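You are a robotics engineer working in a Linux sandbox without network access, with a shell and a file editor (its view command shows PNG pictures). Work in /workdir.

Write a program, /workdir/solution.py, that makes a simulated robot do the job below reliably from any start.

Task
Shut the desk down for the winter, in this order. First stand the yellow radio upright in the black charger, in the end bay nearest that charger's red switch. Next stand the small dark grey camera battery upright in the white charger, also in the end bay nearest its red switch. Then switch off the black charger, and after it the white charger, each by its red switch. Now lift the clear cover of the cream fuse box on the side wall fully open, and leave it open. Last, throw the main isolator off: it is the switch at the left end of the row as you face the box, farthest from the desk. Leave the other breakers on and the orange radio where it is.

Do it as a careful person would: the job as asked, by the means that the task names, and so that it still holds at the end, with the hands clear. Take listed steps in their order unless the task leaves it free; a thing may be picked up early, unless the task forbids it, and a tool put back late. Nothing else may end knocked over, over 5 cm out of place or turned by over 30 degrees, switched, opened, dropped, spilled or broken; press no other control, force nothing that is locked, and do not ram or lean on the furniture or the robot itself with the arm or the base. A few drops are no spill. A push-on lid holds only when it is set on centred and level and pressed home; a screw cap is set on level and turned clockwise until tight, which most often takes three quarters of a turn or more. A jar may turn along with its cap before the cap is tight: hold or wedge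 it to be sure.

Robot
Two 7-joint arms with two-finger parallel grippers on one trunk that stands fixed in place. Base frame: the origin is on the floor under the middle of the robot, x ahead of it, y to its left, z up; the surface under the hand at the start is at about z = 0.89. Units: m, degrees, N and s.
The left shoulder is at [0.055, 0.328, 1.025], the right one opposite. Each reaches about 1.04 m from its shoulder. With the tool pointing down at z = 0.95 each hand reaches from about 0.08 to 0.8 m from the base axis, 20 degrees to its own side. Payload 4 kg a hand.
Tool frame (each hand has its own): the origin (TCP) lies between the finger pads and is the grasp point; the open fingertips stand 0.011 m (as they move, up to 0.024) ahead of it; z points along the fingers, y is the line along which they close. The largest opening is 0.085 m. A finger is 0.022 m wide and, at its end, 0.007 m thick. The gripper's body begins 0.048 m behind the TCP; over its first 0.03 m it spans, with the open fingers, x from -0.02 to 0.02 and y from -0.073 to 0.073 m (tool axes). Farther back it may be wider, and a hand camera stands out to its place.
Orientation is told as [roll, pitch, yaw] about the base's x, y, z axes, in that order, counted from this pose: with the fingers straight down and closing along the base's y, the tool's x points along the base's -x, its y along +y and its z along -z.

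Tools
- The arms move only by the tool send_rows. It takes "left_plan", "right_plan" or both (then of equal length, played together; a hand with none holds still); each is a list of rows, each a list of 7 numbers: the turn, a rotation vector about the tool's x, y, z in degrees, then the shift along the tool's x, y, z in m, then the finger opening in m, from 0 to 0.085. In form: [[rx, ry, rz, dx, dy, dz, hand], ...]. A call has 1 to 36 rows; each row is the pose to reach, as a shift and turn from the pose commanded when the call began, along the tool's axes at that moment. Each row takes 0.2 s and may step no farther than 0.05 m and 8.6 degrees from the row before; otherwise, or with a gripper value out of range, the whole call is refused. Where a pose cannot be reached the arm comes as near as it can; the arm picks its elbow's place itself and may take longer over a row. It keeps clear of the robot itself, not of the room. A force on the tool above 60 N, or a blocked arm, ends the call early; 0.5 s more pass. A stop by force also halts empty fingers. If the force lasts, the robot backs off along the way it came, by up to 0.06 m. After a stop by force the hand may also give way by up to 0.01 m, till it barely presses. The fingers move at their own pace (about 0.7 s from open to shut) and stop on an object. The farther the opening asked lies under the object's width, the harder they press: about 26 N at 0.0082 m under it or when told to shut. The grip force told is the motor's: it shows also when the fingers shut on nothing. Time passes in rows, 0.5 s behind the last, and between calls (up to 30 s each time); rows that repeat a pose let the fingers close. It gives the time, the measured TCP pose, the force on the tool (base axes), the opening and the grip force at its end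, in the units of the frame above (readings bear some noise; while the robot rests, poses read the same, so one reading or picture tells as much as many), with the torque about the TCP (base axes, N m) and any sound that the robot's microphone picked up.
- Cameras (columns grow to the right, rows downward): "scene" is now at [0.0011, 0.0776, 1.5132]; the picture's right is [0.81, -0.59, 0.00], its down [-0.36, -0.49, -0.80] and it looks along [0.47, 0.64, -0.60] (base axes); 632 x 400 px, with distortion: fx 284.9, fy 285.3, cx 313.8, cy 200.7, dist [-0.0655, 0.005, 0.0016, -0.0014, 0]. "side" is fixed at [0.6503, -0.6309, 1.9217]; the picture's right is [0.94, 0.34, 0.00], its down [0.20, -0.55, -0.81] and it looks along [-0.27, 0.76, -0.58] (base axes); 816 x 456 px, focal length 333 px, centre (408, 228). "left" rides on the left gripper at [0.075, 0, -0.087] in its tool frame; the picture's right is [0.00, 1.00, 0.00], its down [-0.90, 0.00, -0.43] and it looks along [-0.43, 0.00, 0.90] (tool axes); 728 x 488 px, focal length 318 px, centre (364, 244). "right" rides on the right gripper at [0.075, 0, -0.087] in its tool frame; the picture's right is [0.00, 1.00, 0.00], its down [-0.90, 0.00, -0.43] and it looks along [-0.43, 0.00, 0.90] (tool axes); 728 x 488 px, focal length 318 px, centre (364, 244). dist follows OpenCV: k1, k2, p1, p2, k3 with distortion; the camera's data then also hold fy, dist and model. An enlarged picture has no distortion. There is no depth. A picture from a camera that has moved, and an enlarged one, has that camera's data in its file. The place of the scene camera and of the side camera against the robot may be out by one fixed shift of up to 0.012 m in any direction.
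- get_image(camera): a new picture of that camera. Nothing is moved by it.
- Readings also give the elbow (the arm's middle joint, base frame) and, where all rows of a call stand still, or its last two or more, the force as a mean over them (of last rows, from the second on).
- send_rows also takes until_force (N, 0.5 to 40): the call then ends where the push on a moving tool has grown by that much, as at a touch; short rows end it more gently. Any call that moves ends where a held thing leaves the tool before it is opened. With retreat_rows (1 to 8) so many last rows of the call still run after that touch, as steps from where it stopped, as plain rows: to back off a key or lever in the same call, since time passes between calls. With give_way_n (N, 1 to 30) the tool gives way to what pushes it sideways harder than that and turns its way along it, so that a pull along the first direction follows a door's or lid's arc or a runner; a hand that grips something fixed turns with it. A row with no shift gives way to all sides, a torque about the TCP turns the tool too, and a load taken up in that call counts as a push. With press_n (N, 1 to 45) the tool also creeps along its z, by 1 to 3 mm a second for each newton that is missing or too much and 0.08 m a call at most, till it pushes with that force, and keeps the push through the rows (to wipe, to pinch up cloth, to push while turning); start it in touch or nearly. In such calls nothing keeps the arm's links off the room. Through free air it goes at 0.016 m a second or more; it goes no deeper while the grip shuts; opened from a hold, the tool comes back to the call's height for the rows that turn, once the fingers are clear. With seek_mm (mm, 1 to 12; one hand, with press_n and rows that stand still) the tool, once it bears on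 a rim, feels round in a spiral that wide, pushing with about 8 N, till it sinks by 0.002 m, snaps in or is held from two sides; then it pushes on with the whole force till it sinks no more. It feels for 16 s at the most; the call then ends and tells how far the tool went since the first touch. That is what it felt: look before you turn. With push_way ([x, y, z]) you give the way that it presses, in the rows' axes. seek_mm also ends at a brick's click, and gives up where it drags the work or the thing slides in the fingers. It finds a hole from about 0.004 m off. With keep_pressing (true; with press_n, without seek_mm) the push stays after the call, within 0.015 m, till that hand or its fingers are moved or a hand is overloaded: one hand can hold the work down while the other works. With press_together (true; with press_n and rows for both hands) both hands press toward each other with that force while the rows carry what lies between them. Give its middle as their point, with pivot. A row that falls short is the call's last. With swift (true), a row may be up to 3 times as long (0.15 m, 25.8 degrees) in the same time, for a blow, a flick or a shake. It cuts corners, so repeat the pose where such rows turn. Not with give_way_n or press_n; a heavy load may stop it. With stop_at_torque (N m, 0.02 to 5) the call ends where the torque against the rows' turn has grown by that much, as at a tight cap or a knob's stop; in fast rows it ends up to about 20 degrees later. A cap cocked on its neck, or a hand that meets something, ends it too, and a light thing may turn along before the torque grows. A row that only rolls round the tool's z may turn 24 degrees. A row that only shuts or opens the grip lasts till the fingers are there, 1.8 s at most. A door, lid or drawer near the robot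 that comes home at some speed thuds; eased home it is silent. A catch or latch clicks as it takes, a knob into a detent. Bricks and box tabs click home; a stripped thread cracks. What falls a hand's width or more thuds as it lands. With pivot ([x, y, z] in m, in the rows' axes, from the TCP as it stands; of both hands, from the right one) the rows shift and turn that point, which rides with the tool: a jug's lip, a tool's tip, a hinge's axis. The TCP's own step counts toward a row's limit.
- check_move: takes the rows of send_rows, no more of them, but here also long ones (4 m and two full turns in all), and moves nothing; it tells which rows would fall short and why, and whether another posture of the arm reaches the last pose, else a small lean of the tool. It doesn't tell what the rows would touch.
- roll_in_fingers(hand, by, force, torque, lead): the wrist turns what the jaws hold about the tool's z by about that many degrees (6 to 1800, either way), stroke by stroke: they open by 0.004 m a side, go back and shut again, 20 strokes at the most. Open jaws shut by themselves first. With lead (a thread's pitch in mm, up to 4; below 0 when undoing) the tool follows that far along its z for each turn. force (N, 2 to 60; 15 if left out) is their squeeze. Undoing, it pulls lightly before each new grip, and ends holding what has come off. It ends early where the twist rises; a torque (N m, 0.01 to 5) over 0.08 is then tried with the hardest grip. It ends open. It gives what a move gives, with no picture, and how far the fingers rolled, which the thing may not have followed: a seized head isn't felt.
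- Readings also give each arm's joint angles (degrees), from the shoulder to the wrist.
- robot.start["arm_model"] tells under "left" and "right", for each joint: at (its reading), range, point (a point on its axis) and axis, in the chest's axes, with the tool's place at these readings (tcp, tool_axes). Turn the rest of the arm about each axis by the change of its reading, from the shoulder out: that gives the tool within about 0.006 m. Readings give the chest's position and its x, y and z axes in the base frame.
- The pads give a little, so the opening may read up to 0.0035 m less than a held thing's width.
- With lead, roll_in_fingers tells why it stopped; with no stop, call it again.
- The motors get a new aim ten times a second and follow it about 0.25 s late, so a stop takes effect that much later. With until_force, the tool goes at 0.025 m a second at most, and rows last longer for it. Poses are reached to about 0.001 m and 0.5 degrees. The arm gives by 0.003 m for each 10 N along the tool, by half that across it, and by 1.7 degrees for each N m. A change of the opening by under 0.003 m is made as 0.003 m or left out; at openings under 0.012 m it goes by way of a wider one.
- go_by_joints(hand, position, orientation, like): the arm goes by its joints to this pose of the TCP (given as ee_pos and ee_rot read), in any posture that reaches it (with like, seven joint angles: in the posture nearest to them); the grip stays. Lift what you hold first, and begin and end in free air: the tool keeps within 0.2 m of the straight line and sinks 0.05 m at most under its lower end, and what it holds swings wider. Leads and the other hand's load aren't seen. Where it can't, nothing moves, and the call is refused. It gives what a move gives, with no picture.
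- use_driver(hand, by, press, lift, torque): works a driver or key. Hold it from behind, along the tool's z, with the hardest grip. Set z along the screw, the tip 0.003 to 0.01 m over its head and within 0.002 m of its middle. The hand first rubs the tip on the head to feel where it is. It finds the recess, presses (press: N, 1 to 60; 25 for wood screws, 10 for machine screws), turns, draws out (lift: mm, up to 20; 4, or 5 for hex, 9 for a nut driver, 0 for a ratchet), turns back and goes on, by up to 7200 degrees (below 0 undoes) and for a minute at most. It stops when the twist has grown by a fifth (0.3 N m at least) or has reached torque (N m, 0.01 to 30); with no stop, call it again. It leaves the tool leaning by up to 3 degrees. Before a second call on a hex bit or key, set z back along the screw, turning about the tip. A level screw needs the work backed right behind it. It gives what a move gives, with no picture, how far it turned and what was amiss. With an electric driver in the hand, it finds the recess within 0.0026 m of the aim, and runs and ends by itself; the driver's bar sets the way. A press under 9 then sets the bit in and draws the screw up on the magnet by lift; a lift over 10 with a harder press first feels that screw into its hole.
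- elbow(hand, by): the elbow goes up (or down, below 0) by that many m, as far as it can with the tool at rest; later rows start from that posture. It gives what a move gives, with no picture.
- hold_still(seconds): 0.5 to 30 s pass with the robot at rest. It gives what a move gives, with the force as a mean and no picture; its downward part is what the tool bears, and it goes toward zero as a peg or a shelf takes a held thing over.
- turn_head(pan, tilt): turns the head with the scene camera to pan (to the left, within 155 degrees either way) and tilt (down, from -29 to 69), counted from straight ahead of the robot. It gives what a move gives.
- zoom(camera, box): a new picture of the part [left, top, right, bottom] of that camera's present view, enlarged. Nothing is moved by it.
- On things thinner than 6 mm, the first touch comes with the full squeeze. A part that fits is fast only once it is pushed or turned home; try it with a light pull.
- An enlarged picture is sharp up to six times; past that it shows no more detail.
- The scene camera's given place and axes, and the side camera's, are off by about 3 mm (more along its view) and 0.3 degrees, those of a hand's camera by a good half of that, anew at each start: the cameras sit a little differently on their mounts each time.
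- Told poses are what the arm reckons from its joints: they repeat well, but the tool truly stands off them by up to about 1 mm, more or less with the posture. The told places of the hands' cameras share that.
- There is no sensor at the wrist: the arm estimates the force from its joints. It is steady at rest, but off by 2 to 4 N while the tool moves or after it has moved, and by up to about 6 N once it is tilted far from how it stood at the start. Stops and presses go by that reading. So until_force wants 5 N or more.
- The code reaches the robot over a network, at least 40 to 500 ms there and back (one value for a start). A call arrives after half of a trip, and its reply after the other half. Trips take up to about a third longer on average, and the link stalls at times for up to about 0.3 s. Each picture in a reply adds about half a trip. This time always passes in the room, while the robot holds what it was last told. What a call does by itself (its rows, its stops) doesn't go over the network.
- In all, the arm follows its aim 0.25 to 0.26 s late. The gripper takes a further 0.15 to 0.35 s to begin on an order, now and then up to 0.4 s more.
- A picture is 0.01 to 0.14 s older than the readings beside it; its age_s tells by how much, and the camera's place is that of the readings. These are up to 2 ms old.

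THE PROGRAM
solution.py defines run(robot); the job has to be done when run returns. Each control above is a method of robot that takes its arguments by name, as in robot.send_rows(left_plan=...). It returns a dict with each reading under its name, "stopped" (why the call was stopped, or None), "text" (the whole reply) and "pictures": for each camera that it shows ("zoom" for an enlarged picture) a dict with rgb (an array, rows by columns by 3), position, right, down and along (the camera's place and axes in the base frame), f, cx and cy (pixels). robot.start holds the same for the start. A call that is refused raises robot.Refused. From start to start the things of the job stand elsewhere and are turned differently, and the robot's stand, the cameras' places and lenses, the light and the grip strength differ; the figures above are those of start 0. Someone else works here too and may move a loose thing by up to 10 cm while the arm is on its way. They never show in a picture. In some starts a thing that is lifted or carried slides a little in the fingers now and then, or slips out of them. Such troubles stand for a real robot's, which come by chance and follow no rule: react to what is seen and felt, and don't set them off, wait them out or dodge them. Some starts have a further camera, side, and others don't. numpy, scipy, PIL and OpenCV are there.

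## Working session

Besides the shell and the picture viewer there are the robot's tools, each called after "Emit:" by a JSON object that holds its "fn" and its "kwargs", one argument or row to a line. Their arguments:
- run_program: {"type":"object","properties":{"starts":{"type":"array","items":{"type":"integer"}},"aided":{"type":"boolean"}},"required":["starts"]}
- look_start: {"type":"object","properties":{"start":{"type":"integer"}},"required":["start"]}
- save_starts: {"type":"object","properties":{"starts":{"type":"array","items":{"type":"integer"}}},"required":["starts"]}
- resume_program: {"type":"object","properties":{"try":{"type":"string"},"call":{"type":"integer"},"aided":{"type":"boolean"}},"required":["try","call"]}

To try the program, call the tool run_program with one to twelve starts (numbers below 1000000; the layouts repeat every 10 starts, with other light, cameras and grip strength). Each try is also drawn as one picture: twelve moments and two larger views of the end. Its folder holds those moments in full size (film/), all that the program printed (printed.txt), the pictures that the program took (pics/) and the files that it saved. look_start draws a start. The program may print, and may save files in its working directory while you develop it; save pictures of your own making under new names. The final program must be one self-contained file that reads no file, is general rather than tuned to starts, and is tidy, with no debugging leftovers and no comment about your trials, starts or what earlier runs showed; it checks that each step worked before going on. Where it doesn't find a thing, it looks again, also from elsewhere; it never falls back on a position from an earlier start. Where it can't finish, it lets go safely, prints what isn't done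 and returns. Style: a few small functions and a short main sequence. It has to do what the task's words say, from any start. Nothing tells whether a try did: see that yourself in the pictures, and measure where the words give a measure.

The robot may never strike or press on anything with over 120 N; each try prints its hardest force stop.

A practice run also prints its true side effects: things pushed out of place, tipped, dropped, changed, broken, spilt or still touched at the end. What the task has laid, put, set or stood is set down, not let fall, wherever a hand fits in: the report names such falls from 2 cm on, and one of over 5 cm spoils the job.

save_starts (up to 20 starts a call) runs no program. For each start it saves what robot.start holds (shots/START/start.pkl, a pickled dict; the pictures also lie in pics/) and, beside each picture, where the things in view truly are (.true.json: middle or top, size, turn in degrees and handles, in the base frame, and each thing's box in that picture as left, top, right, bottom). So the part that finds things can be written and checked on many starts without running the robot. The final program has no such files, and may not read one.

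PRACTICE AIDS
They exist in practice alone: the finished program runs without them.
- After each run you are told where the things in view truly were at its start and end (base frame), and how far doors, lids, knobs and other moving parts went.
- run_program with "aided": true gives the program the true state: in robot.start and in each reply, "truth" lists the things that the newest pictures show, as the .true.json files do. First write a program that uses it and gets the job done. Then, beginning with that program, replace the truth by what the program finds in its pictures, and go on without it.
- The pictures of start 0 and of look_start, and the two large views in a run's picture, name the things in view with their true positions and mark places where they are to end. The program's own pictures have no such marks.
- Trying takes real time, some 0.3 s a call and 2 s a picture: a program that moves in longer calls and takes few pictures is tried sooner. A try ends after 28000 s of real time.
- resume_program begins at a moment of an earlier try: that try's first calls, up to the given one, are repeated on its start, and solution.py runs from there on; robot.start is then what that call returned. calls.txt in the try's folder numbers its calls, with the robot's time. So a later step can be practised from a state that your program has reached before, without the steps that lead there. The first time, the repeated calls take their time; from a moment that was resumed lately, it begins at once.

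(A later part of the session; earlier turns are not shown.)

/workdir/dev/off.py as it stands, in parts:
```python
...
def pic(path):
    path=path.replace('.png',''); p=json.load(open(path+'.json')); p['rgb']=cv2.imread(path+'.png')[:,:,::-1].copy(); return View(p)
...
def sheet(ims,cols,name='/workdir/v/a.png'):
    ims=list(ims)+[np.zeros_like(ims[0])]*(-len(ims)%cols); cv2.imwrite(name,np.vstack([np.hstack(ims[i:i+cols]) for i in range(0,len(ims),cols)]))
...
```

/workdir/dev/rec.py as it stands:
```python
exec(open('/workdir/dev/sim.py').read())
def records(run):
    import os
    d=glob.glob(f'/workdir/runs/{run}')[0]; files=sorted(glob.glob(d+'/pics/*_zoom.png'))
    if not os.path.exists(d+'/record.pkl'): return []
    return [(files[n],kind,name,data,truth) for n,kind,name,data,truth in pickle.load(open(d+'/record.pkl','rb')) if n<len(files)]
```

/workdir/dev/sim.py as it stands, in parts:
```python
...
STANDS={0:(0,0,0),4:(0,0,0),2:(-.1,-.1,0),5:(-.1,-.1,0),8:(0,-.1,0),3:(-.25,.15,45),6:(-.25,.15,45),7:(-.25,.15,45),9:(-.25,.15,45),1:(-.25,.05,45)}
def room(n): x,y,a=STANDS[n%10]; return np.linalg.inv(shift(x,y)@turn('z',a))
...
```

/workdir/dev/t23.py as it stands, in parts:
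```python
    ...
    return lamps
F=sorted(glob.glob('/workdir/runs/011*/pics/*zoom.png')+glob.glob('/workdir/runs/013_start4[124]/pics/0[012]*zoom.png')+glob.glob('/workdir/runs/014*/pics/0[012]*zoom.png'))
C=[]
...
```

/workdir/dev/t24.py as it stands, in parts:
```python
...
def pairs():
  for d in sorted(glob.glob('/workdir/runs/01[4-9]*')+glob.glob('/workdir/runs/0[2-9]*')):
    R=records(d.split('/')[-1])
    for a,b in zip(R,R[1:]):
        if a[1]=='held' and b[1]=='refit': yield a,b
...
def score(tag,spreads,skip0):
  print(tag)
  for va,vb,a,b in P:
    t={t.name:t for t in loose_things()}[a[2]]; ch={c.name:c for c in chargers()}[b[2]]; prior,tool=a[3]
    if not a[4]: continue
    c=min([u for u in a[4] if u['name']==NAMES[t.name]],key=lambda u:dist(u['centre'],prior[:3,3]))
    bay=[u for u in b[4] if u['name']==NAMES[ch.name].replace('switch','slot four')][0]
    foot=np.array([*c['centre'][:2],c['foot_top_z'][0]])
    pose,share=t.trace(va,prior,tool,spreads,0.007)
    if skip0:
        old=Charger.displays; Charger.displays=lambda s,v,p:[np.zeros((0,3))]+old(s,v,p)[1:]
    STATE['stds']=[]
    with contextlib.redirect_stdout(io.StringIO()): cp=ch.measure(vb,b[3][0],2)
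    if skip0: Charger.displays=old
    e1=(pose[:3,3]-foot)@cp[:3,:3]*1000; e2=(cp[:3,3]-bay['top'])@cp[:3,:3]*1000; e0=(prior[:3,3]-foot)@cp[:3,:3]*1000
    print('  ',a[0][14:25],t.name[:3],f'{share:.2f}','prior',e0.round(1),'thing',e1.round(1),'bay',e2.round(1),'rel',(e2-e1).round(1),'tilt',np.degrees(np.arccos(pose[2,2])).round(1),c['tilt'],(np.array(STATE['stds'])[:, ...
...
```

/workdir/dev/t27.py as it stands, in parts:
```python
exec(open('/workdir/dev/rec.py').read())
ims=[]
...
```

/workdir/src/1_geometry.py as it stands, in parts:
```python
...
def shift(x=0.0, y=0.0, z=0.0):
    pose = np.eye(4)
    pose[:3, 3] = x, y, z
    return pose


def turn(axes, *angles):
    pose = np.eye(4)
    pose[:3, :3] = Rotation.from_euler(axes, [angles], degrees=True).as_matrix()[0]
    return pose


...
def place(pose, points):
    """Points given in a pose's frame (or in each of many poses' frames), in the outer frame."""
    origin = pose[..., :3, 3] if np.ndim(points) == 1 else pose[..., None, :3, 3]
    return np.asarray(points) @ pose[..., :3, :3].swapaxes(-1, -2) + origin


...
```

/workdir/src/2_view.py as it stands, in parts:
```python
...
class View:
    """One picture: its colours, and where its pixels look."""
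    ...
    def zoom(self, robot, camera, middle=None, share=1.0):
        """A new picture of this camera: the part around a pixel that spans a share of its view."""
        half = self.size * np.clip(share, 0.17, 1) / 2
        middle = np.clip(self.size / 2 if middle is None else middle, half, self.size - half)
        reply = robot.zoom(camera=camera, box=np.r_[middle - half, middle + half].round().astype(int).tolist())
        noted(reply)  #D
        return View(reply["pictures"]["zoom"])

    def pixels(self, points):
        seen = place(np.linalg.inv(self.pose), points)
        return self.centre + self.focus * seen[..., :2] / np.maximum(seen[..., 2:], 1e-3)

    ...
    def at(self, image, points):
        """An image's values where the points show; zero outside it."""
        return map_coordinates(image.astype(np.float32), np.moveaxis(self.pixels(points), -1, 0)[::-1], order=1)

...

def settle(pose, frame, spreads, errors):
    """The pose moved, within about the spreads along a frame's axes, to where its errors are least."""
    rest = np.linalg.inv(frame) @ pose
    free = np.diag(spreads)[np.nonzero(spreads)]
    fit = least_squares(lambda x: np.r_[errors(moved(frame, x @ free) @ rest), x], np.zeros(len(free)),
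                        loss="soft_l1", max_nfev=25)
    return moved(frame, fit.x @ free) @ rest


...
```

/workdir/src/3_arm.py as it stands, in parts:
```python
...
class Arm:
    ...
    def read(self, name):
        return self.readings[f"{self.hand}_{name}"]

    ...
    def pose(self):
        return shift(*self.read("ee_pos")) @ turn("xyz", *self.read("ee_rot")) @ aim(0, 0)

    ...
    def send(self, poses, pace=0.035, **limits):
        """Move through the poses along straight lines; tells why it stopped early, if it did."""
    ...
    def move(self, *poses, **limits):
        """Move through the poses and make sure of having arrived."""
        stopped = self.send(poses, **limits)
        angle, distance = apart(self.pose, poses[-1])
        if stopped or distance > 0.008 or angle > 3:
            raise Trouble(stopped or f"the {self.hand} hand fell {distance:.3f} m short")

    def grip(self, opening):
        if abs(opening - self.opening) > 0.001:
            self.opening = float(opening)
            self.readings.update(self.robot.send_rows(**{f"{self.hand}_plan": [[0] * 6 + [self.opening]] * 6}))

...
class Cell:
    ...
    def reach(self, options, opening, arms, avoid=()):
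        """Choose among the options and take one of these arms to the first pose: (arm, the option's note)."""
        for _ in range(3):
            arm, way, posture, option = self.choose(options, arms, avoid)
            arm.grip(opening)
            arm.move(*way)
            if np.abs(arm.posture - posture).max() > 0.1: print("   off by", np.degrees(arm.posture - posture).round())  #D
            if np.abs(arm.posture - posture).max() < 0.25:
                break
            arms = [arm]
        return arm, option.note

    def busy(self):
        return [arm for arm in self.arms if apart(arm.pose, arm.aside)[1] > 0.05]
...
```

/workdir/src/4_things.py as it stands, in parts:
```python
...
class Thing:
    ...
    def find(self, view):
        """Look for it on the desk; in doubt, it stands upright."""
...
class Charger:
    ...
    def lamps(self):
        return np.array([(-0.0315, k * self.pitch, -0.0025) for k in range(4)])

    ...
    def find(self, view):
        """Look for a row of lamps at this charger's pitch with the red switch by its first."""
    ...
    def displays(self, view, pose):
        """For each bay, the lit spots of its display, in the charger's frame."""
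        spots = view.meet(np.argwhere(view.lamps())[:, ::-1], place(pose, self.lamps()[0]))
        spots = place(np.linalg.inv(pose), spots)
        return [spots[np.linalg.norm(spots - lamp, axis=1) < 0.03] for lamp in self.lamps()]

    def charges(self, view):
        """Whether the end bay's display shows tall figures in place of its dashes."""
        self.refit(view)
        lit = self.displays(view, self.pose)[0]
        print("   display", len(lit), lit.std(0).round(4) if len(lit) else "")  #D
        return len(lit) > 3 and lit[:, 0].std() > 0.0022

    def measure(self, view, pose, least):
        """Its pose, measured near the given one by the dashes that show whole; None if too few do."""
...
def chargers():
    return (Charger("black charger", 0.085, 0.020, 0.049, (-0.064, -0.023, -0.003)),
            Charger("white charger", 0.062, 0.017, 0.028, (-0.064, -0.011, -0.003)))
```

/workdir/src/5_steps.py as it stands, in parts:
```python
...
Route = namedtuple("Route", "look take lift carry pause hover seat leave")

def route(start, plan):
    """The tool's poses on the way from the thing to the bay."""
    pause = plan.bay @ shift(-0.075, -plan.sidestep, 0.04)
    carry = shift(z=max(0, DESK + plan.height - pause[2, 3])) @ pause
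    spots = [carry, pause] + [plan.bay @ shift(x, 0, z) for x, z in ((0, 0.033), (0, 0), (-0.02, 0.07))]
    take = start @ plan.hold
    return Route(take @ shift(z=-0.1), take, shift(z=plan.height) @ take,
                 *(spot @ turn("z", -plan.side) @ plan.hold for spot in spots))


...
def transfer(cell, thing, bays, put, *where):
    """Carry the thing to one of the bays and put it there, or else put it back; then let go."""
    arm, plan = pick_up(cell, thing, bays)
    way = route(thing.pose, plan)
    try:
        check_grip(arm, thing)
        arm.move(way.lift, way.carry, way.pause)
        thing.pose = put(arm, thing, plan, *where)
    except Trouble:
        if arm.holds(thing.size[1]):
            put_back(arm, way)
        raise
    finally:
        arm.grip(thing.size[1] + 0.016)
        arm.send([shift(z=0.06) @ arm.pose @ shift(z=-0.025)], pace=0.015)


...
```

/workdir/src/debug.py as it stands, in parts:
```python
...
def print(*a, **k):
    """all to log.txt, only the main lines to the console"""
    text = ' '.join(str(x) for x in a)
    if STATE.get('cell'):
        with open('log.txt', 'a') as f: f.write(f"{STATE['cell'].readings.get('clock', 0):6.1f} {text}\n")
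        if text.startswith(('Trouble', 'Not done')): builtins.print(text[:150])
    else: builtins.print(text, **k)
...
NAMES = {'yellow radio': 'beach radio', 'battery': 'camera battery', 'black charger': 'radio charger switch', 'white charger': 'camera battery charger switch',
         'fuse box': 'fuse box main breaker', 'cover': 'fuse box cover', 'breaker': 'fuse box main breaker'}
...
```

View /workdir/v/a.png

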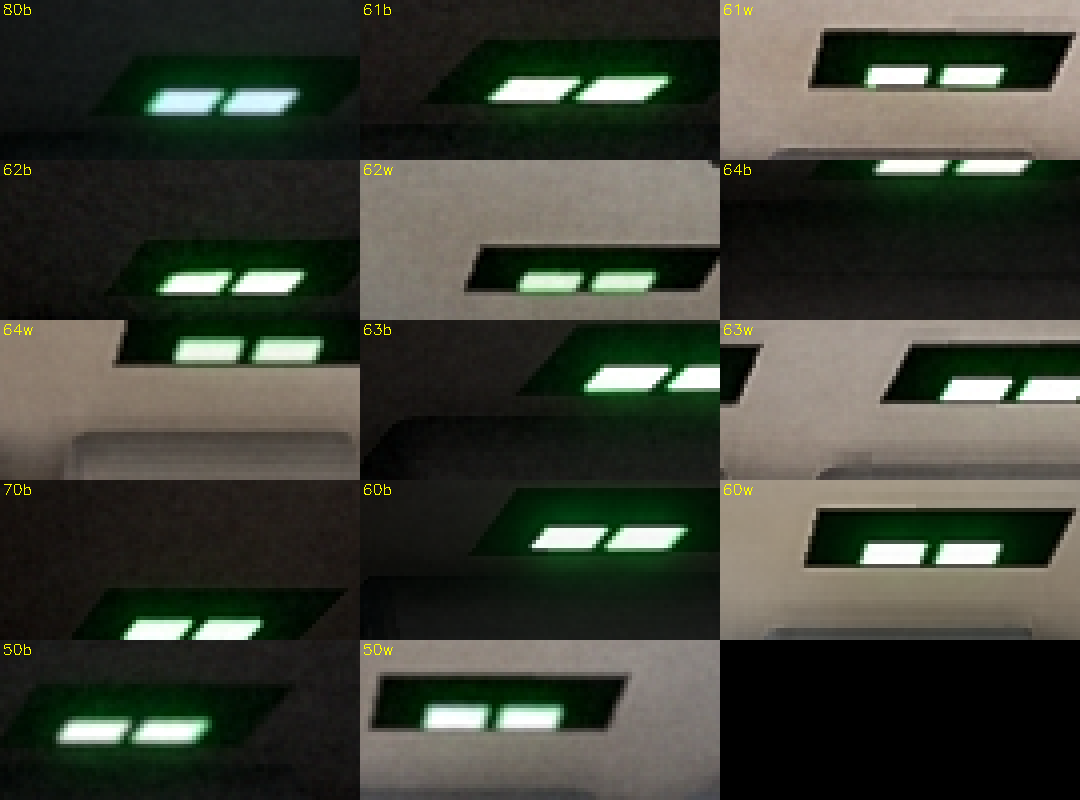

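```bash
cd /workdir/dev; cat off.py | head -40; cat > t28.py <<'EOF'
exec(open('/workdir/dev/rec.py').read())
import copy
black,white=chargers()
def old(self):
    red, green, blue = cv2.split(self.rgb)
    excess = green - np.maximum(red, blue)
    glow = cv2.dilate(cv2.GaussianBlur(excess.clip(0), (0, 0), 2), np.ones((5, 5))) > 0.01
    return glow & (excess > -0.015) & (green > np.maximum(0.55, 0.83 * cv2.dilate(green, np.ones((41, 41)))))
def nocol(self):
    red, green, blue = cv2.split(self.rgb)
    excess = green - np.maximum(red, blue)
    glow = cv2.dilate(cv2.GaussianBlur(excess.clip(0), (0, 0), 2), np.ones((5, 5))) > 0.01
    return glow & (green > np.maximum(0.55, 0.83 * cv2.dilate(green, np.ones((41, 41)))))
def norm(tol,rel):
  def f(self):
    red, green, blue = cv2.split(self.rgb)
    glow = cv2.dilate(cv2.GaussianBlur((green - np.maximum(red, blue)).clip(0), (0, 0), 2), np.ones((5, 5))) > 0.01
    r, g, b = cv2.split(self.rgb / (cv2.dilate(self.rgb, np.ones((41, 41))) + 0.01))
    return glow & (green > 0.55) & (g > rel) & (g - np.maximum(r, b) > -tol)
  return f
def either(rel):
  def f(self):
    red, green, blue = cv2.split(self.rgb)
    excess = green - np.maximum(red, blue)
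    glow = cv2.dilate(cv2.GaussianBlur(excess.clip(0), (0, 0), 2), np.ones((5, 5))) > 0.01
    return glow & (green > 0.55) & (green / cv2.dilate(green+.01, np.ones((41, 41))) > np.where(excess > -0.015, .83, rel))
  return f
F=sorted(glob.glob('/workdir/runs/011*/pics/*zoom.png')+glob.glob('/workdir/runs/013_start4[124]/pics/0[012]*zoom.png')+glob.glob('/workdir/runs/01[4-9]*/pics/0[01]*zoom.png'))
C=[]
for f in F:
    v=pic(f); n=int(f.split('start')[1][:2])
    if v.origin[2]<1.45: continue
    for ch,y in((black,.443),(white,.077)):
        P=room(n)@shift(.698,y,.915); px=v.pixels(place(P,ch.lamps()))
        if (px>12).all() and (px<v.size-12).all(): C.append((f,v,ch,P))
H=[]
for d in sorted(glob.glob('/workdir/runs/01[4-9]*')):
    for f,kind,name,data,truth in records(d.split('/')[-1]):
        if kind=='refit' and truth:
            ch={c.name:c for c in chargers()}[name]
            bay=[u for u in truth if u['name']==NAMES[name].replace('switch','slot four')]
            if bay: H.append((f,pic(f),ch,data[0],np.array(bay[0]['top'])))
print(len(C),len(H))
def cast(v,g):
    w=copy.copy(v); w.rgb=(v.rgb*np.float32(g)).clip(0,1); return w
for tag,fn in [('old',old),('nocol',nocol),('norm.015',norm(.015,.82)),('norm.04',norm(.04,.82)),('either.92',either(.92))]:
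  View.lamps=fn
  for g in [(1,1,1),(1,.96,.85),(.88,.97,1),(1.15,1.15,1.15)]:
    miss=[]
    for f,v,ch,P in C:
        with contextlib.redirect_stdout(io.StringIO()): ok=ch.find(cast(v,g))
        if not ok or dist(ch.pose[:3,3],P[:3,3])>.025: miss.append(f[18:25]+f[-12:-9]+ch.name[0])
    E=[];bad=[]
    for f,v,ch,P,top in H:
        with contextlib.redirect_stdout(io.StringIO()): p=ch.measure(cast(v,g),P,2)
        if p is None: bad.append(f[18:25]+f[-12:-9])
        else: E.append(((p[:3,3]-top)@p[:3,:3]*1000)[:2])
    E=np.array(E)
    print(tag,g,'head miss',len(miss),'close miss',len(bad),'mean',E.mean(0).round(1),'sd',E.std(0).round(2),'max',np.abs(E).max(0).round(1),flush=True)
EOF
OMP_NUM_THREADS=1 timeout 570 python3 t28.py
```

```text
import pickle,sys,glob,json,numpy as np
for _f in sorted(glob.glob('/workdir/src/[0-9]_*.py'))+['/workdir/src/debug.py']: exec(compile(open(_f).read(),_f,'exec'))
np.set_printoptions(precision=4,suppress=True,linewidth=200)
class Fake:
    def __init__(s,n): s.start=pickle.load(open(f'/workdir/shots/{n}/start.pkl','rb'))
I=np.eye(4)
def pic(path):
    path=path.replace('.png',''); p=json.load(open(path+'.json')); p['rgb']=cv2.imread(path+'.png')[:,:,::-1].copy(); return View(p)
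def truth(n):
    T={}
    for f in glob.glob(f'/workdir/shots/{n%10}/pics/*.true.json')+glob.glob(f'/workdir/shots/{n%10+10}/pics/*.true.json'):
        for t in json.load(open(f))['things']:
            L=T.setdefault(t['name'],[])
            if not any(np.allclose(t.get('centre',t.get('top')),u.get('centre',u.get('top')),atol=.01) for u in L): L.append(t)
    return T
def overlay(v,th,pose,mask=None,k=4,r=40,out=300):
    c=v.pixels(th.middle(pose)); im=(v.rgb[:,:,::-1]*255).astype(np.uint8).copy(); k=out/(2*r)
    M=np.array([[k,0,out/2-k*c[0]],[0,k,out/2-k*c[1]]]); a=cv2.warpAffine(np.clip(im*1.5,0,255).astype(np.uint8),M,(out,out),flags=cv2.INTER_LINEAR)
    if mask is not None:
        m=cv2.warpAffine(mask.astype(np.uint8)*255,M,(out,out),flags=cv2.INTER_LINEAR)>127
        cv2.drawContours(a,cv2.findContours(m.astype(np.uint8),cv2.RETR_LIST,cv2.CHAIN_APPROX_NONE)[0],-1,(0,255,0),1)
    S=np.random.default_rng(0).normal(size=(200,3)); S/=np.linalg.norm(S,axis=1,keepdims=True)
    P=v.pixels(place(pose,(th.corners(th.rounding)[:,None]+S*th.rounding).reshape(-1,3)))@M[:,:2].T+M[:,2]
    cv2.polylines(a,[cv2.convexHull((P*8).astype(np.int32))],True,(255,0,255),1,cv2.LINE_AA,3); return a
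def sheet(ims,cols,name='/workdir/v/a.png'):
    ims=list(ims)+[np.zeros_like(ims[0])]*(-len(ims)%cols); cv2.imwrite(name,np.vstack([np.hstack(ims[i:i+cols]) for i in range(0,len(ims),cols)]))
def true_pose(t): return shift(t['centre'][0],t['centre'][1],t['foot_top_z'][0])@turn('z',t['yaw']-90)
70 51
old (1, 1, 1) head miss 0 close miss 1 mean [-1.2  0. ] sd [2.2  1.26] max [6.3 3.7]
old (1, 0.96, 0.85) head miss 12 close miss 9 mean [-0.8  0.7] sd [2.47 2.18] max [7.2 6.8]
old (0.88, 0.97, 1) head miss 20 close miss 23 mean [-0.9  0.2] sd [2.38 1.85] max [4.9 6.3]
old (1.15, 1.15, 1.15) head miss 10 close miss 0 mean [-1.   0.3] sd [2.02 1.18] max [3.8 3.7]
nocol (1, 1, 1) head miss 6 close miss 0 mean [-1.1  0.2] sd [2.02 1.09] max [4.7 3. ]
nocol (1, 0.96, 0.85) head miss 8 close miss 0 mean [-1.1  0.2] sd [2.02 1.1 ] max [4.7 3. ]
nocol (0.88, 0.97, 1) head miss 7 close miss 15 mean [-1.4  0.2] sd [2.06 1.08] max [4.7 3. ]
nocol (1.15, 1.15, 1.15) head miss 31 close miss 2 mean [-1.   0.3] sd [2.01 1.23] max [3.8 3.7]
norm.015 (1, 1, 1) head miss 1 close miss 2 mean [-1.   0.3] sd [2.09 1.38] max [4.7 3.8]
norm.015 (1, 0.96, 0.85) head miss 3 close miss 2 mean [-1.   0.3] sd [2.05 1.32] max [4.7 3.8]
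norm.015 (0.88, 0.97, 1) head miss 2 close miss 15 mean [-1.2  0.1] sd [2.1  1.51] max [4.7 3.8]
norm.015 (1.15, 1.15, 1.15) head miss 10 close miss 0 mean [-1.   0.3] sd [2.01 1.19] max [3.8 3.8]
norm.04 (1, 1, 1) head miss 1 close miss 0 mean [-1.1  0.2] sd [2.02 1.09] max [4.7 3. ]
norm.04 (1, 0.96, 0.85) head miss 3 close miss 0 mean [-1.1  0.2] sd [2.02 1.09] max [4.7 3. ]
norm.04 (0.88, 0.97, 1) head miss 2 close miss 14 mean [-1.3  0.2] sd [2.04 1.07] max [4.7 3. ]
norm.04 (1.15, 1.15, 1.15) head miss 24 close miss 1 mean [-0.9  0.3] sd [2.01 1.23] max [3.8 3.8]
either.92 (1, 1, 1) head miss 0 close miss 0 mean [-1.1  0.1] sd [2.08 1.06] max [4.8 3. ]
either.92 (1, 0.96, 0.85) head miss 1 close miss 0 mean [-1.   0.2] sd [2.02 1.07] max [4.8 3. ]
either.92 (0.88, 0.97, 1) head miss 6 close miss 15 mean [-1.4  0.1] sd [2.1  1.08] max [4.8 3. ]
either.92 (1.15, 1.15, 1.15) head miss 15 close miss 0 mean [-1.   0.3] sd [2.04 1.16] max [3.8 3.5]
```

```bash
cd /workdir/dev; python3 - <<'EOF'
s=open('t28.py').read()
a=s.index("for tag,fn in ["); b=s.index("  View.lamps=fn")
s=s[:a]+'''def mk(k,thr,tol,rel,mode):
  def f(self):
    red, green, blue = cv2.split(self.rgb)
    glow = cv2.dilate(cv2.GaussianBlur((green - k*np.maximum(red, blue)).clip(0), (0, 0), 2), np.ones((5, 5))) > thr
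    r, g, b = cv2.split(self.rgb / (cv2.dilate(self.rgb, np.ones((41, 41))) + 0.01))
    if mode==0: return glow & (green > 0.55) & (g > rel) & (g - np.maximum(r, b) > -tol)
    if mode==1: return glow & (green > 0.55) & (g > np.where(green - np.maximum(red, blue) > -0.015, .82, .92))
    if mode==2: return glow & (green > 0.55) & (g > rel)
  return f
for tag,fn in [(a,mk(*a)) for a in eval(sys.argv[1])]:
'''+s[b:]
s=s.replace("[(1,1,1),(1,.96,.85),(.88,.97,1),(1.15,1.15,1.15)]","[(1,1,1),(1,.96,.85),(.88,.97,1),(.93,1,.93),(1.15,1.15,1.15)]")
open('t29.py','w').write(s)
EOF
nproc; export OMP_NUM_THREADS=1; for a in '[(1.1,.006,0,0,1)]' '[(1.1,.006,.03,.82,0)]' '[(1.15,.004,0,0,1)]' '[(1.1,.004,0,.88,2)]'; do timeout 500 python3 t29.py "$a" > "/tmp/o_$a.txt" & done; wait; cat /tmp/o_*.txt; rm /tmp/o_*.txt
```

```text
2
70 51
(1.1, 0.004, 0, 0.88, 2) (1, 1, 1) head miss 0 close miss 0 mean [-1.   0.3] sd [2.1  1.25] max [5.2 3.6]
(1.1, 0.004, 0, 0.88, 2) (1, 0.96, 0.85) head miss 1 close miss 0 mean [-1.   0.2] sd [2.1  1.24] max [5.2 3.6]
(1.1, 0.004, 0, 0.88, 2) (0.88, 0.97, 1) head miss 1 close miss 0 mean [-1.   0.2] sd [2.1  1.24] max [5.2 3.6]
(1.1, 0.004, 0, 0.88, 2) (0.93, 1, 0.93) head miss 1 close miss 0 mean [-1.   0.2] sd [2.09 1.25] max [5.2 3.6]
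(1.1, 0.004, 0, 0.88, 2) (1.15, 1.15, 1.15) head miss 16 close miss 2 mean [-1.   0.3] sd [2.03 1.19] max [3.9 3.7]
70 51
(1.1, 0.006, 0.03, 0.82, 0) (1, 1, 1) head miss 2 close miss 1 mean [-1.1  0.3] sd [2.02 1.13] max [4.7 3. ]
(1.1, 0.006, 0.03, 0.82, 0) (1, 0.96, 0.85) head miss 2 close miss 0 mean [-1.   0.2] sd [2.04 1.13] max [4.7 3. ]
(1.1, 0.006, 0.03, 0.82, 0) (0.88, 0.97, 1) head miss 1 close miss 0 mean [-1.   0.2] sd [2.02 1.15] max [4.7 3. ]
(1.1, 0.006, 0.03, 0.82, 0) (0.93, 1, 0.93) head miss 1 close miss 0 mean [-1.   0.2] sd [2.03 1.12] max [4.7 3. ]
(1.1, 0.006, 0.03, 0.82, 0) (1.15, 1.15, 1.15) head miss 21 close miss 2 mean [-1.   0.3] sd [1.99 1.17] max [3.8 3.8]
70 51
(1.1, 0.006, 0, 0, 1) (1, 1, 1) head miss 2 close miss 0 mean [-1.1  0.1] sd [2.07 1.09] max [4.7 3. ]
(1.1, 0.006, 0, 0, 1) (1, 0.96, 0.85) head miss 2 close miss 0 mean [-1.1  0.2] sd [2.02 1.09] max [4.6 3. ]
(1.1, 0.006, 0, 0, 1) (0.88, 0.97, 1) head miss 7 close miss 0 mean [-1.1  0.1] sd [2.05 1.11] max [4.7 3. ]
(1.1, 0.006, 0, 0, 1) (0.93, 1, 0.93) head miss 7 close miss 0 mean [-1.1  0.2] sd [2.03 1.1 ] max [4.7 3. ]
(1.1, 0.006, 0, 0, 1) (1.15, 1.15, 1.15) head miss 18 close miss 0 mean [-0.9  0.3] sd [2.1 1.2] max [3.8 3.8]
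70 51
(1.15, 0.004, 0, 0, 1) (1, 1, 1) head miss 2 close miss 0 mean [-1.1  0.1] sd [2.09 1.11] max [4.7 3. ]
(1.15, 0.004, 0, 0, 1) (1, 0.96, 0.85) head miss 2 close miss 0 mean [-1.   0.2] sd [2.03 1.11] max [4.6 3. ]
(1.15, 0.004, 0, 0, 1) (0.88, 0.97, 1) head miss 7 close miss 1 mean [-1.2  0.1] sd [2.05 1.08] max [4.7 3. ]
(1.15, 0.004, 0, 0, 1) (0.93, 1, 0.93) head miss 7 close miss 1 mean [-1.1  0.2] sd [2.02 1.07] max [4.7 3. ]
(1.15, 0.004, 0, 0, 1) (1.15, 1.15, 1.15) head miss 16 close miss 0 mean [-0.9  0.3] sd [2.11 1.2 ] max [3.8 3.8]
```

```bash
cd /workdir/dev; python3 - <<'EOF'
s=open('t29.py').read()
a=s.index("for tag,fn in [")
s=s[:a]+'''View.lamps=mk(1.1,.004,0,.88,2)
ims=[];seen=set()
for f,v,ch,P in C:
    if ch is white and f[18:25] not in seen:
        seen.add(f[18:25]); px=v.pixels(place(P,ch.lamps()[1])).round().astype(int)
        body=v.at(v.rgb[...,1],place(P,np.array([(-.06,y,-.003) for y in (.03,.06,.1,.15)])))
        w=cast(v,(1.15,1.15,1.15))
        with contextlib.redirect_stdout(io.StringIO()): ok=ch.find(w)
        print(f[14:25],body.round(2),ok,end='; ')
        im=(w.rgb[:,:,::-1]*255).astype(np.uint8).copy(); im2=im.copy(); im2[w.lamps()]=(255,0,255)
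        if not ok and len(ims)<12:
          for i in im,im2:
            i=cv2.copyMakeBorder(i,60,60,60,60,cv2.BORDER_CONSTANT); ims.append(cv2.resize(i[px[1]+30:px[1]+90,px[0]+10:px[0]+110],None,fx=3,fy=3,interpolation=cv2.INTER_NEAREST))
sheet(ims,4)
'''
open('t30.py','w').write(s)
EOF
OMP_NUM_THREADS=1 python3 t30.py
```

```text
70 51
011_start30 [0.51 0.55 0.53 0.51] True; 011_start31 [0.54 0.56 0.54 0.53] True; 011_start32 [0.67 0.69 0.68 0.67] True; 011_start33 [0.54 0.56 0.55 0.49] True; 011_start34 [0.66 0.71 0.69 0.65] False; 011_start35 [0.58 0.59 0.59 0.56] True; 011_start36 [0.56 0.58 0.56 0.5 ] True; 011_start37 [0.67 0.7  0.66 0.61] False; 011_start38 [0.62 0.63 0.64 0.61] False; 011_start39 [0.58 0.61 0.59 0.53] True; 013_start41 [0.64 0.65 0.61 0.58] True; 013_start42 [0.62 0.66 0.61 0.58] True; 013_start44 [0.5  0.5  0.48 0.48] True; 014_start50 [0.62 0.64 0.65 0.62] False; 015_start60 [0.59 0.62 0.6  0.57] True; 016_start70 [0.59 0.57 0.56 0.56] True; 017_start62 [0.56 0.56 0.53 0.51] True; 017_start64 [0.59 0.61 0.59 0.55] True; 017_start80 [0.66 0.7  0.67 0.64] False; 
```

View /workdir/v/a.png

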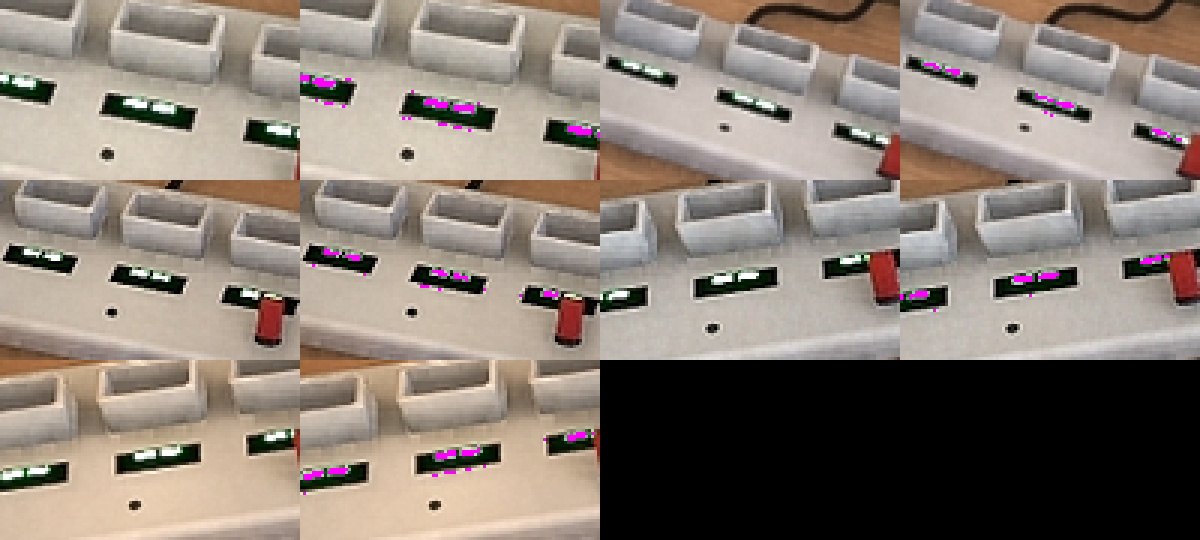

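```bash
cd /workdir/dev; python3 - <<'EOF'
s=open('t29.py').read()
s=s.replace("  return f\nfor tag","""    m=glow & (green > 0.55) & (g > rel)
    if mode==3: return m & (cv2.blur(m*1.0,(5,5))>0.13)
    if mode==4: return m & (cv2.blur(m*1.0,(3,3))>0.3)
    if mode==5: return m & (cv2.blur(green*m,(5,5))>0.17)
  return f
for tag""").replace("[(1,1,1),(1,.96,.85),(.88,.97,1),(.93,1,.93),(1.15,1.15,1.15)]","[(1,1,1),(.88,.97,1),(1.08,1.08,1.08),(1.15,1.15,1.15),(.8,.8,.8)]")
open('t29.py','w').write(s)
EOF
export OMP_NUM_THREADS=1; for a in '[(1.1,.004,0,.88,3),(1.1,.004,0,.86,3)]' '[(1.1,.004,0,.88,4),(1.1,.004,0,.86,5)]' ; do timeout 550 python3 t29.py "$a" > "/tmp/o_$a.txt" & done; wait; cat /tmp/o_*.txt; rm /tmp/o_*.txt
```

```text
70 51
(1.1, 0.004, 0, 0.88, 3) (1, 1, 1) head miss 16 close miss 0 mean [-1.   0.2] sd [2.07 1.2 ] max [5.2 3.6]
(1.1, 0.004, 0, 0.88, 3) (0.88, 0.97, 1) head miss 15 close miss 0 mean [-1.   0.2] sd [2.07 1.2 ] max [5.2 3.6]
(1.1, 0.004, 0, 0.88, 3) (1.08, 1.08, 1.08) head miss 8 close miss 0 mean [-1.1  0.2] sd [2.01 1.12] max [4.5 3. ]
(1.1, 0.004, 0, 0.88, 3) (1.15, 1.15, 1.15) head miss 8 close miss 1 mean [-1.   0.2] sd [1.98 1.19] max [3.9 3.3]
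(1.1, 0.004, 0, 0.88, 3) (0.8, 0.8, 0.8) head miss 17 close miss 0 mean [-1.1  0.2] sd [2.06 1.2 ] max [5.1 3.5]
(1.1, 0.004, 0, 0.86, 3) (1, 1, 1) head miss 13 close miss 0 mean [-1.1  0.2] sd [2.06 1.14] max [5.4 3. ]
(1.1, 0.004, 0, 0.86, 3) (0.88, 0.97, 1) head miss 12 close miss 0 mean [-1.1  0.2] sd [2.06 1.14] max [5.4 3. ]
(1.1, 0.004, 0, 0.86, 3) (1.08, 1.08, 1.08) head miss 8 close miss 0 mean [-1.1  0.2] sd [2.03 1.12] max [4.5 3.2]
(1.1, 0.004, 0, 0.86, 3) (1.15, 1.15, 1.15) head miss 14 close miss 2 mean [-1.   0.3] sd [1.99 1.17] max [3.9 3.3]
(1.1, 0.004, 0, 0.86, 3) (0.8, 0.8, 0.8) head miss 13 close miss 0 mean [-1.1  0.2] sd [2.07 1.13] max [5.4 3. ]
70 51
(1.1, 0.004, 0, 0.88, 4) (1, 1, 1) head miss 18 close miss 0 mean [-1.   0.2] sd [2.06 1.21] max [5.2 3.6]
(1.1, 0.004, 0, 0.88, 4) (0.88, 0.97, 1) head miss 17 close miss 0 mean [-1.   0.2] sd [2.06 1.21] max [5.2 3.6]
(1.1, 0.004, 0, 0.88, 4) (1.08, 1.08, 1.08) head miss 10 close miss 0 mean [-1.1  0.2] sd [2.01 1.12] max [4.5 3. ]
(1.1, 0.004, 0, 0.88, 4) (1.15, 1.15, 1.15) head miss 11 close miss 1 mean [-1.   0.2] sd [1.99 1.19] max [3.9 3.3]
(1.1, 0.004, 0, 0.88, 4) (0.8, 0.8, 0.8) head miss 19 close miss 0 mean [-1.1  0.2] sd [2.06 1.21] max [5.1 3.5]
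(1.1, 0.004, 0, 0.86, 5) (1, 1, 1) head miss 30 close miss 0 mean [-1.1  0.2] sd [2.06 1.14] max [5.4 3. ]
(1.1, 0.004, 0, 0.86, 5) (0.88, 0.97, 1) head miss 30 close miss 0 mean [-1.1  0.2] sd [2.06 1.14] max [5.4 3. ]
(1.1, 0.004, 0, 0.86, 5) (1.08, 1.08, 1.08) head miss 24 close miss 0 mean [-1.   0.2] sd [2.01 1.12] max [4.5 3.2]
(1.1, 0.004, 0, 0.86, 5) (1.15, 1.15, 1.15) head miss 18 close miss 2 mean [-1.   0.3] sd [1.99 1.17] max [3.9 3.3]
(1.1, 0.004, 0, 0.86, 5) (0.8, 0.8, 0.8) head miss 54 close miss 0 mean [-1.1  0.2] sd [2.07 1.13] max [5.4 3. ]
```

```bash
cd /workdir; python3 - <<'EOF'
import re
p='src/2_view.py'; s=open(p).read()
a=s.index("        excess = green - np.maximum(red, blue)\n"); b=s.index("\n\ndef settle")
s=s[:a]+'''        glow = cv2.GaussianBlur((green - 1.1 * np.maximum(red, blue)).clip(0), (0, 0), 2)
        brightest = cv2.dilate(green, np.ones((41, 41)))
        return (cv2.dilate(glow, np.ones((5, 5))) > 0.004) & (green > np.maximum(0.55, 0.87 * brightest))
'''+s[b:]
open(p,'w').write(s)
p='src/4_things.py'; s=open(p).read()
s=s.replace('''        return [spots[np.linalg.norm(spots - lamp, axis=1) < 0.03] for lamp in self.lamps()]
''','''        for lamp in self.lamps():
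            lit = spots[np.linalg.norm(spots - lamp, axis=1) < 0.03]
            yield lit[np.abs(lit[:, 0] - np.median(lit[:, 0])) < 0.006] if len(lit) else lit
''').replace("lit = self.displays(view, self.pose)[0]","lit = next(self.displays(view, self.pose))")
open(p,'w').write(s)
s=open('dev/t29.py').read()
s=s.replace("for tag,fn in [(a,mk(*a)) for a in eval(sys.argv[1])]:","for tag,fn in [('new',View.lamps)]:")
s+='''
for d in sorted(glob.glob('/workdir/runs/01[4-9]*')):
    for f,kind,name,data,truth in records(d.split('/')[-1]):
        if kind=='refit':
            ch={c.name:c for c in chargers()}[name]; ch.pose=data[0]; v=pic(f)
            with contextlib.redirect_stdout(io.StringIO()): p=ch.measure(v,ch.pose,2)
            l=next(ch.displays(v,p)) if p is not None else []
            print(f[22:25]+name[0],len(l),(l[:,0].std()*1000).round(1) if len(l) else '',end='; ')
'''
open('dev/t31.py','w').write(s)
EOF
cd dev; OMP_NUM_THREADS=1 python3 t31.py
```

```text
70 51
new (1, 1, 1) head miss 0 close miss 0 mean [-1.1  0.2] sd [2.07 1.16] max [5.4 3. ]
new (0.88, 0.97, 1) head miss 1 close miss 0 mean [-1.1  0.2] sd [2.07 1.16] max [5.4 3. ]
new (1.08, 1.08, 1.08) head miss 0 close miss 0 mean [-1.   0.2] sd [2.01 1.15] max [4.5 3.2]
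new (1.15, 1.15, 1.15) head miss 11 close miss 0 mean [-1.   0.3] sd [2.   1.17] max [3.9 3.3]
new (0.8, 0.8, 0.8) head miss 1 close miss 0 mean [-1.1  0.2] sd [2.06 1.14] max [5.4 3. ]
t50b 3 0.4; t50w 0 ; t60b 127 1.3; t60b 143 1.2; t60b 143 1.3; t60b 153 3.2; t60w 53 0.7; t60w 169 2.9; t60b 238 3.0; t60b 121 1.3; t60w 193 3.1; t60w 127 1.3; t63b 157 1.2; t63b 200 3.1; t63w 51 1.1; t63w 151 2.7; t63b 158 3.0; t63b 109 1.3; t63w 173 2.9; t63w 117 1.2; t70b 104 1.5; t70b 110 1.4; t61b 197 1.5; t61b 182 3.0; t61w 42 0.5; t61w 136 2.7; t61b 140 3.0; t61b 110 1.2; t61w 192 2.9; t61w 109 1.2; t62b 135 1.4; t62b 177 3.1; t62w 0 ; t62w 80 3.1; t62b 236 2.9; t62b 125 1.3; t62w 147 2.9; t62w 107 1.2; t64b 170 1.2; t64b 164 2.8; t64w 91 1.0; t64w 92 2.7; t64b 242 2.9; t64b 108 1.2; t64w 113 3.2; t64w 103 1.2; t80b 76 1.1; t80b 86 1.3; t80b 89 1.3; t80b 95 1.3; t80b 103 1.1; 
```

```bash
cd /workdir; python3 - <<'EOF'
p='src/3_arm.py'; s=open(p).read()
s=s.replace('''            arm.grip(opening)
            arm.move(*way)
''','''            arm.move(*way)
''').replace('''            arms = [arm]
        return arm, option.note
''','''            arms = [arm]
        arm.grip(opening)
        return arm, option.note
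''')
open(p,'w').write(s)
p='src/5_steps.py'; s=open(p).read()
s=s.replace('''    spots = [carry, pause] + [plan.bay @ shift(x, 0, z) for x, z in ((0, 0.033), (0, 0), (-0.02, 0.07))]
    take = start @ plan.hold
    return Route(take @ shift(z=-0.1), take, shift(z=plan.height) @ take,
                 *(spot @ turn("z", -plan.side) @ plan.hold for spot in spots))
''','''    take = start @ plan.hold
    poses = [spot @ turn("z", -plan.side) @ plan.hold for spot in (carry, pause, shift(z=0.033) @ plan.bay, plan.bay)]
    return Route(take @ shift(z=-0.1), take, shift(z=plan.height) @ take, *poses, drawn_back(poses[-1]))
''').replace('''def route(start, plan):''','''def drawn_back(pose):
    return shift(z=0.04) @ pose @ shift(z=-0.06)


def route(start, plan):''').replace("arm.send([shift(z=0.06) @ arm.pose @ shift(z=-0.025)], pace=0.015)","arm.send([drawn_back(arm.pose)], pace=0.015)")
open(p,'w').write(s)
EOF
cat runs/017_start61/log.txt | cut -c1-150 | grep -v "lamps" | head -70; cd dev; python3 -c "
exec(open('sim.py').read())
for n in range(10):
    T=truth(n); print(n,[(t['name'][:5],np.round(place(np.linalg.inv(room(n)),np.array(t['centre'])),3)[:2].tolist(),t['yaw']+STANDS[n][2]) for k in('beach radio','camera battery') for t in T.get(k,[])])
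"
```

```text
   0.0    plan left e0 cost 1.7 own 0.0/0.0 of 8
   9.7    plan right e0 cost 2.3 own 0.0/0.0 of 8
  23.7    yellow radio: score 0.83 [0.6739 -0.0827 0.8900] yaw 168.6 tilt 0.0 [0.89, 0.83]
  23.7    battery: score 0.26 [0.4397 0.0055 0.9070] yaw 60.1 tilt 90.0 [0.26]
  25.8    battery: score 0.91 [0.6315 -0.2430 0.8900] yaw -86.4 tilt 0.0 [0.91, 0.7, 0.31, 0.3]
  32.8    orange radio: score 0.94 [0.8443 -0.1889 0.8900] yaw 40.4 tilt 0.0 [0.94]
  41.7 Done: find the chargers.
  43.4    yellow radio: score 0.86 [0.6736 -0.0836 0.8900] yaw 170.0 tilt 0.0 [0.86, 0.85]
  43.4    orange radio: score 0.94 [0.8431 -0.1896 0.8900] yaw -138.1 tilt 0.0 [0.94]
  43.4    battery: score 0.93 [0.6317 -0.2439 0.8900] yaw -85.9 tilt 0.0 [0.93, 0.71, 0.34]
  43.4    plan right e1 cost 4.5 own 0.7/0.3 of 99
  53.9    yellow radio: score 0.74 [0.6789 -0.0779 0.8900] yaw 162.9 tilt 0.0 [0.74]
  53.9       = yellow radio err [-0.3 -2.   0. ] yaw -1.1 tilt 0.0/0 foot 0.89
  55.9    yellow radio: score 0.68 [0.6783 -0.0771 0.8900] yaw 170.7 tilt 0.0 [0.68]
  55.9       = yellow radio err [ 0.1 -1.3  0. ] yaw 6.7 tilt 0.0/0 foot 0.89
  64.1       = yellow radio err [-0.4 -0.4  1.1] yaw 5.9 tilt 0.4/1 foot 0.929
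  64.1    held 0.97
  64.1       = yellow radio err [ 3.8 -2.  -0.9] yaw 5.9 tilt 0.7/1 foot 0.929
  72.7    plan right e0 cost 2.2 own 0.0/0.0 of 8
  80.3 Trouble: it is out of reach.
  83.8    yellow radio: score 0.93 [0.6799 -0.1496 0.8900] yaw 78.5 tilt 0.0 [0.93]
  83.8    orange radio: score 0.64 [0.8450 -0.1920 0.8900] yaw -151.3 tilt 0.0 [0.64]
  83.8    battery: score 0.93 [0.6317 -0.2440 0.8900] yaw -86.1 tilt 0.0 [0.93, 0.7, 0.35]
  83.8    plan right e0 cost 2.3 own 0.4/0.4 of 112
  95.3    yellow radio: score 0.72 [0.6860 -0.1450 0.8900] yaw 75.9 tilt 0.0 [0.72]
  95.3       = yellow radio err [ 2.6 -2.4  0. ] yaw -4.1 tilt 0.0/0 foot 0.89
  97.3    yellow radio: score 0.70 [0.6864 -0.1443 0.8900] yaw 86.3 tilt 0.0 [0.7]
  97.3       = yellow radio err [ 2.6 -2.1  0. ] yaw 6.3 tilt 0.0/0 foot 0.89
 103.5       = yellow radio err [ 1.3 -0.9  0.4] yaw 5.9 tilt 0.3/0 foot 0.929
 103.5    held 1.00
 103.5       = yellow radio err [ 3.6 -2.4 -1.9] yaw 5.9 tilt 0.4/0 foot 0.929
 112.1    plan right e0 cost 1.9 own 0.0/0.0 of 8
 120.0 Trouble: it is out of reach.
 124.6    yellow radio: score 0.93 [0.6801 -0.1495 0.8900] yaw -101.7 tilt 0.0 [0.93]
 124.6    orange radio: score 0.63 [0.8457 -0.1922 0.8900] yaw -151.8 tilt 0.0 [0.63]
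 124.6    battery: score 0.93 [0.6317 -0.2439 0.8900] yaw -85.8 tilt 0.0 [0.93, 0.75, 0.35]
 124.6    plan right e0 cost 2.7 own 0.4/0.4 of 112
 138.6    yellow radio: score 0.70 [0.6864 -0.1451 0.8900] yaw 74.4 tilt 0.0 [0.7]
 138.6       = yellow radio err [-3.1  2.4  0. ] yaw -4.6 tilt 0.0/0 foot 0.89
 140.6    yellow radio: score 0.68 [0.6865 -0.1446 0.8900] yaw 81.7 tilt 0.0 [0.68]
 140.6       = yellow radio err [-2.8  2.2  0. ] yaw 2.7 tilt 0.0/0 foot 0.89
 146.8       = yellow radio err [-1.9  0.   0.1] yaw 2.9 tilt 0.2/0 foot 0.929
 146.8    held 0.98
 146.8       = yellow radio err [-4.4  1.9 -1.9] yaw 2.9 tilt 0.6/0 foot 0.929
 155.3    plan right e0 cost 1.9 own 0.0/0.0 of 8
 165.6 Trouble: it is out of reach.
 169.2    yellow radio: score 0.93 [0.6803 -0.1498 0.8900] yaw -100.5 tilt 0.0 [0.93]
 169.2    orange radio: score 0.63 [0.8455 -0.1922 0.8900] yaw -151.9 tilt 0.0 [0.63]
 169.2    battery: score 0.93 [0.6317 -0.2440 0.8900] yaw 93.5 tilt 0.0 [0.93, 0.7, 0.34]
 169.2    plan right e0 cost 2.4 own 0.4/0.4 of 112
 182.9    yellow radio: score 0.71 [0.6860 -0.1450 0.8900] yaw 82.6 tilt 0.0 [0.71]
 182.9       = yellow radio err [-1.4  2.9  0. ] yaw -0.4 tilt 0.0/0 foot 0.89
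 185.7    yellow radio: score 0.71 [0.6863 -0.1448 0.8900] yaw 82.6 tilt 0.0 [0.71]
 185.7       = yellow radio err [-1.7  2.6  0. ] yaw -0.4 tilt 0.0/0 foot 0.89
 191.6       = yellow radio err [17.3  0.2 24.3] yaw 0.1 tilt 0.2/5 foot 0.903
 191.6    held 0.86
 191.6       = yellow radio err [-6.8  2.7 -0.6] yaw 0.1 tilt 2.0/5 foot 0.903
 199.8    plan right e0 cost 1.4 own 0.0/0.0 of 8
 210.6 Trouble: it is out of reach.
 213.9    yellow radio: score 0.94 [0.6832 -0.1504 0.8900] yaw -100.0 tilt 0.0 [0.94]
 213.9    orange radio: score 0.63 [0.8450 -0.1920 0.8900] yaw 28.5 tilt 0.0 [0.63]
 213.9    battery: score 0.93 [0.6317 -0.2441 0.8900] yaw 94.7 tilt 0.0 [0.93, 0.71, 0.35]
 213.9    plan right e0 cost 2.2 own 0.3/0.3 of 112
 227.2    yellow radio: score 0.71 [0.6891 -0.1459 0.8900] yaw 82.4 tilt 0.0 [0.71]
 227.2       = yellow radio err [-2.6  3.6  0. ] yaw -2.6 tilt 0.0/0 foot 0.89
 229.2    yellow radio: score 0.69 [0.6891 -0.1453 0.8900] yaw 85.8 tilt 0.0 [0.69]
 229.2       = yellow radio err [-2.4  3.2  0. ] yaw 0.8 tilt 0.0/0 foot 0.89
 235.5       = yellow radio err [-0.8  0.7 -0.3] yaw 0.3 tilt 0.3/1 foot 0.93
 235.5    held 0.97
 235.5       = yellow radio err [-3.8  3.1 -1.8] yaw 0.3 tilt 0.5/1 foot 0.93
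0 [('beach', [0.435, 0.308], -131.0), ('beach', [0.478, 0.52], -95.0), ('camer', [0.278, 0.19], 109.0)]
1 [('beach', [0.283, 0.474], 29.0), ('camer', [0.366, 0.332], -42.0)]
2 [('beach', [0.467, 0.342], 97.0), ('camer', [0.519, 0.068], -167.0)]
3 [('beach', [0.49, 0.279], -42.0), ('beach', [0.478, 0.52], -95.0), ('camer', [0.358, 0.208], -8.0)]
4 [('beach', [0.467, 0.261], -116.0), ('beach', [0.478, 0.52], -95.0), ('camer', [0.517, 0.3], -92.0)]
5 [('beach', [0.389, 0.336], 157.0), ('camer', [0.436, 0.23], -166.0)]
6 [('beach', [0.306, 0.281], -114.0), ('beach', [0.478, 0.52], -95.0), ('camer', [0.386, 0.392], 125.0)]
7 [('beach', [0.323, 0.34], 128.0), ('beach', [0.478, 0.52], -95.0), ('camer', [0.395, 0.183], -17.0)]
8 [('beach', [0.405, 0.272], 161.0), ('camer', [0.564, 0.12], -159.0)]
9 [('beach', [0.352, 0.428], 89.0), ('beach', [0.478, 0.52], -95.0), ('camer', [0.446, 0.04], 175.0)]
```

```bash
cd /workdir/dev; export OMP_NUM_THREADS=1; (timeout 560 python3 e2e.py 0 1 > /tmp/a.txt &  timeout 560 python3 e2e.py 1 1 > /tmp/b.txt; wait); cat /tmp/a.txt /tmp/b.txt; cat f4.py
```

```text
1 ok 31s l0:1 r0:2 |dock r2:5 r0:6 r0:4 |dock r0:1 r1:6 r0:2 |swit r0:2 |swit r0:1 |open r0:2 r0:2 r0:1 r0:1 r0:1 r0:2 l1:2 l0:0 l0:1 |thro l0:1 l0:0 l0:0 l0:0 l0:1
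1 ok 28s l0:1 r0:2 |dock r2:5 r1:8 r0:4 |dock r0:2 r1:7 r0:2 |swit r0:2 |swit r0:1 |open r0:2 r0:2 r0:1 r0:1 r0:2 l1:2 l0:0 l0:1 |thro l0:1 l0:0 l0:0 l0:0 l0:1
exec(open('/workdir/dev/sim.py').read())
def quiet(f,*a):
    with contextlib.redirect_stdout(io.StringIO()): return f(*a)
def feas(cell,poses,opening=0):
    """best cost over random start postures (no transit)"""
    out=[]
    for arm in cell.arms:
        if not arm.spans(poses): out.append(np.inf); continue
        arm.opening=opening; N=300
        q=RANDOM.uniform(arm.low,arm.high,(N,7))*.8; G=np.tile(poses[0],(N,1,1))
        for _ in range(12): q,miss=arm.track(q,G); q=((q+np.pi)%(2*np.pi)-np.pi).clip(arm.low+.1,arm.high-.1)
        robot=cell.rest_of_robot(arm); boxes=robot+cell.desk+cell.boxes()
        path=through(np.array([poses[0],*poses]),9)[8:]
        cost=arm.follow(q,np.where(miss<.002,0.,np.inf),np.tile(path,(N,1,1,1)),boxes,robot)[1]
        out.append(cost.min())
    return min(out)
if __name__=='__main__':
  for n in (0,2,8,3,1):
    cell,yel,ora,bat,black,white,R=quiet(world,n); fb=FuseBox(); fb.pose=R@shift(.1,.863,1.473)@turn('z',90); cell.things.append(fb)
    print('stand',n)
    for tilt in(100,110,120,130):
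        row=[]
        for az in(-60,-40,-20,0,20,40,60):
            arc=[hook(fb,aim(az,tilt),a) for a in(0,50,105)]; under=shift(z=-0.035)@arc[0]
            row.append(feas(cell,[shift(z=-0.01)@under@shift(z=-0.07),under,*arc]))
        print('  lift',tilt,np.round(row,1))
    fb.is_open=True
    for tilt in(80,90,100,110):
        print('  thrust',tilt,np.round([feas(cell,thrust(fb,aim(az,tilt))) for az in(-30,-15,0,15,30)],1))
```

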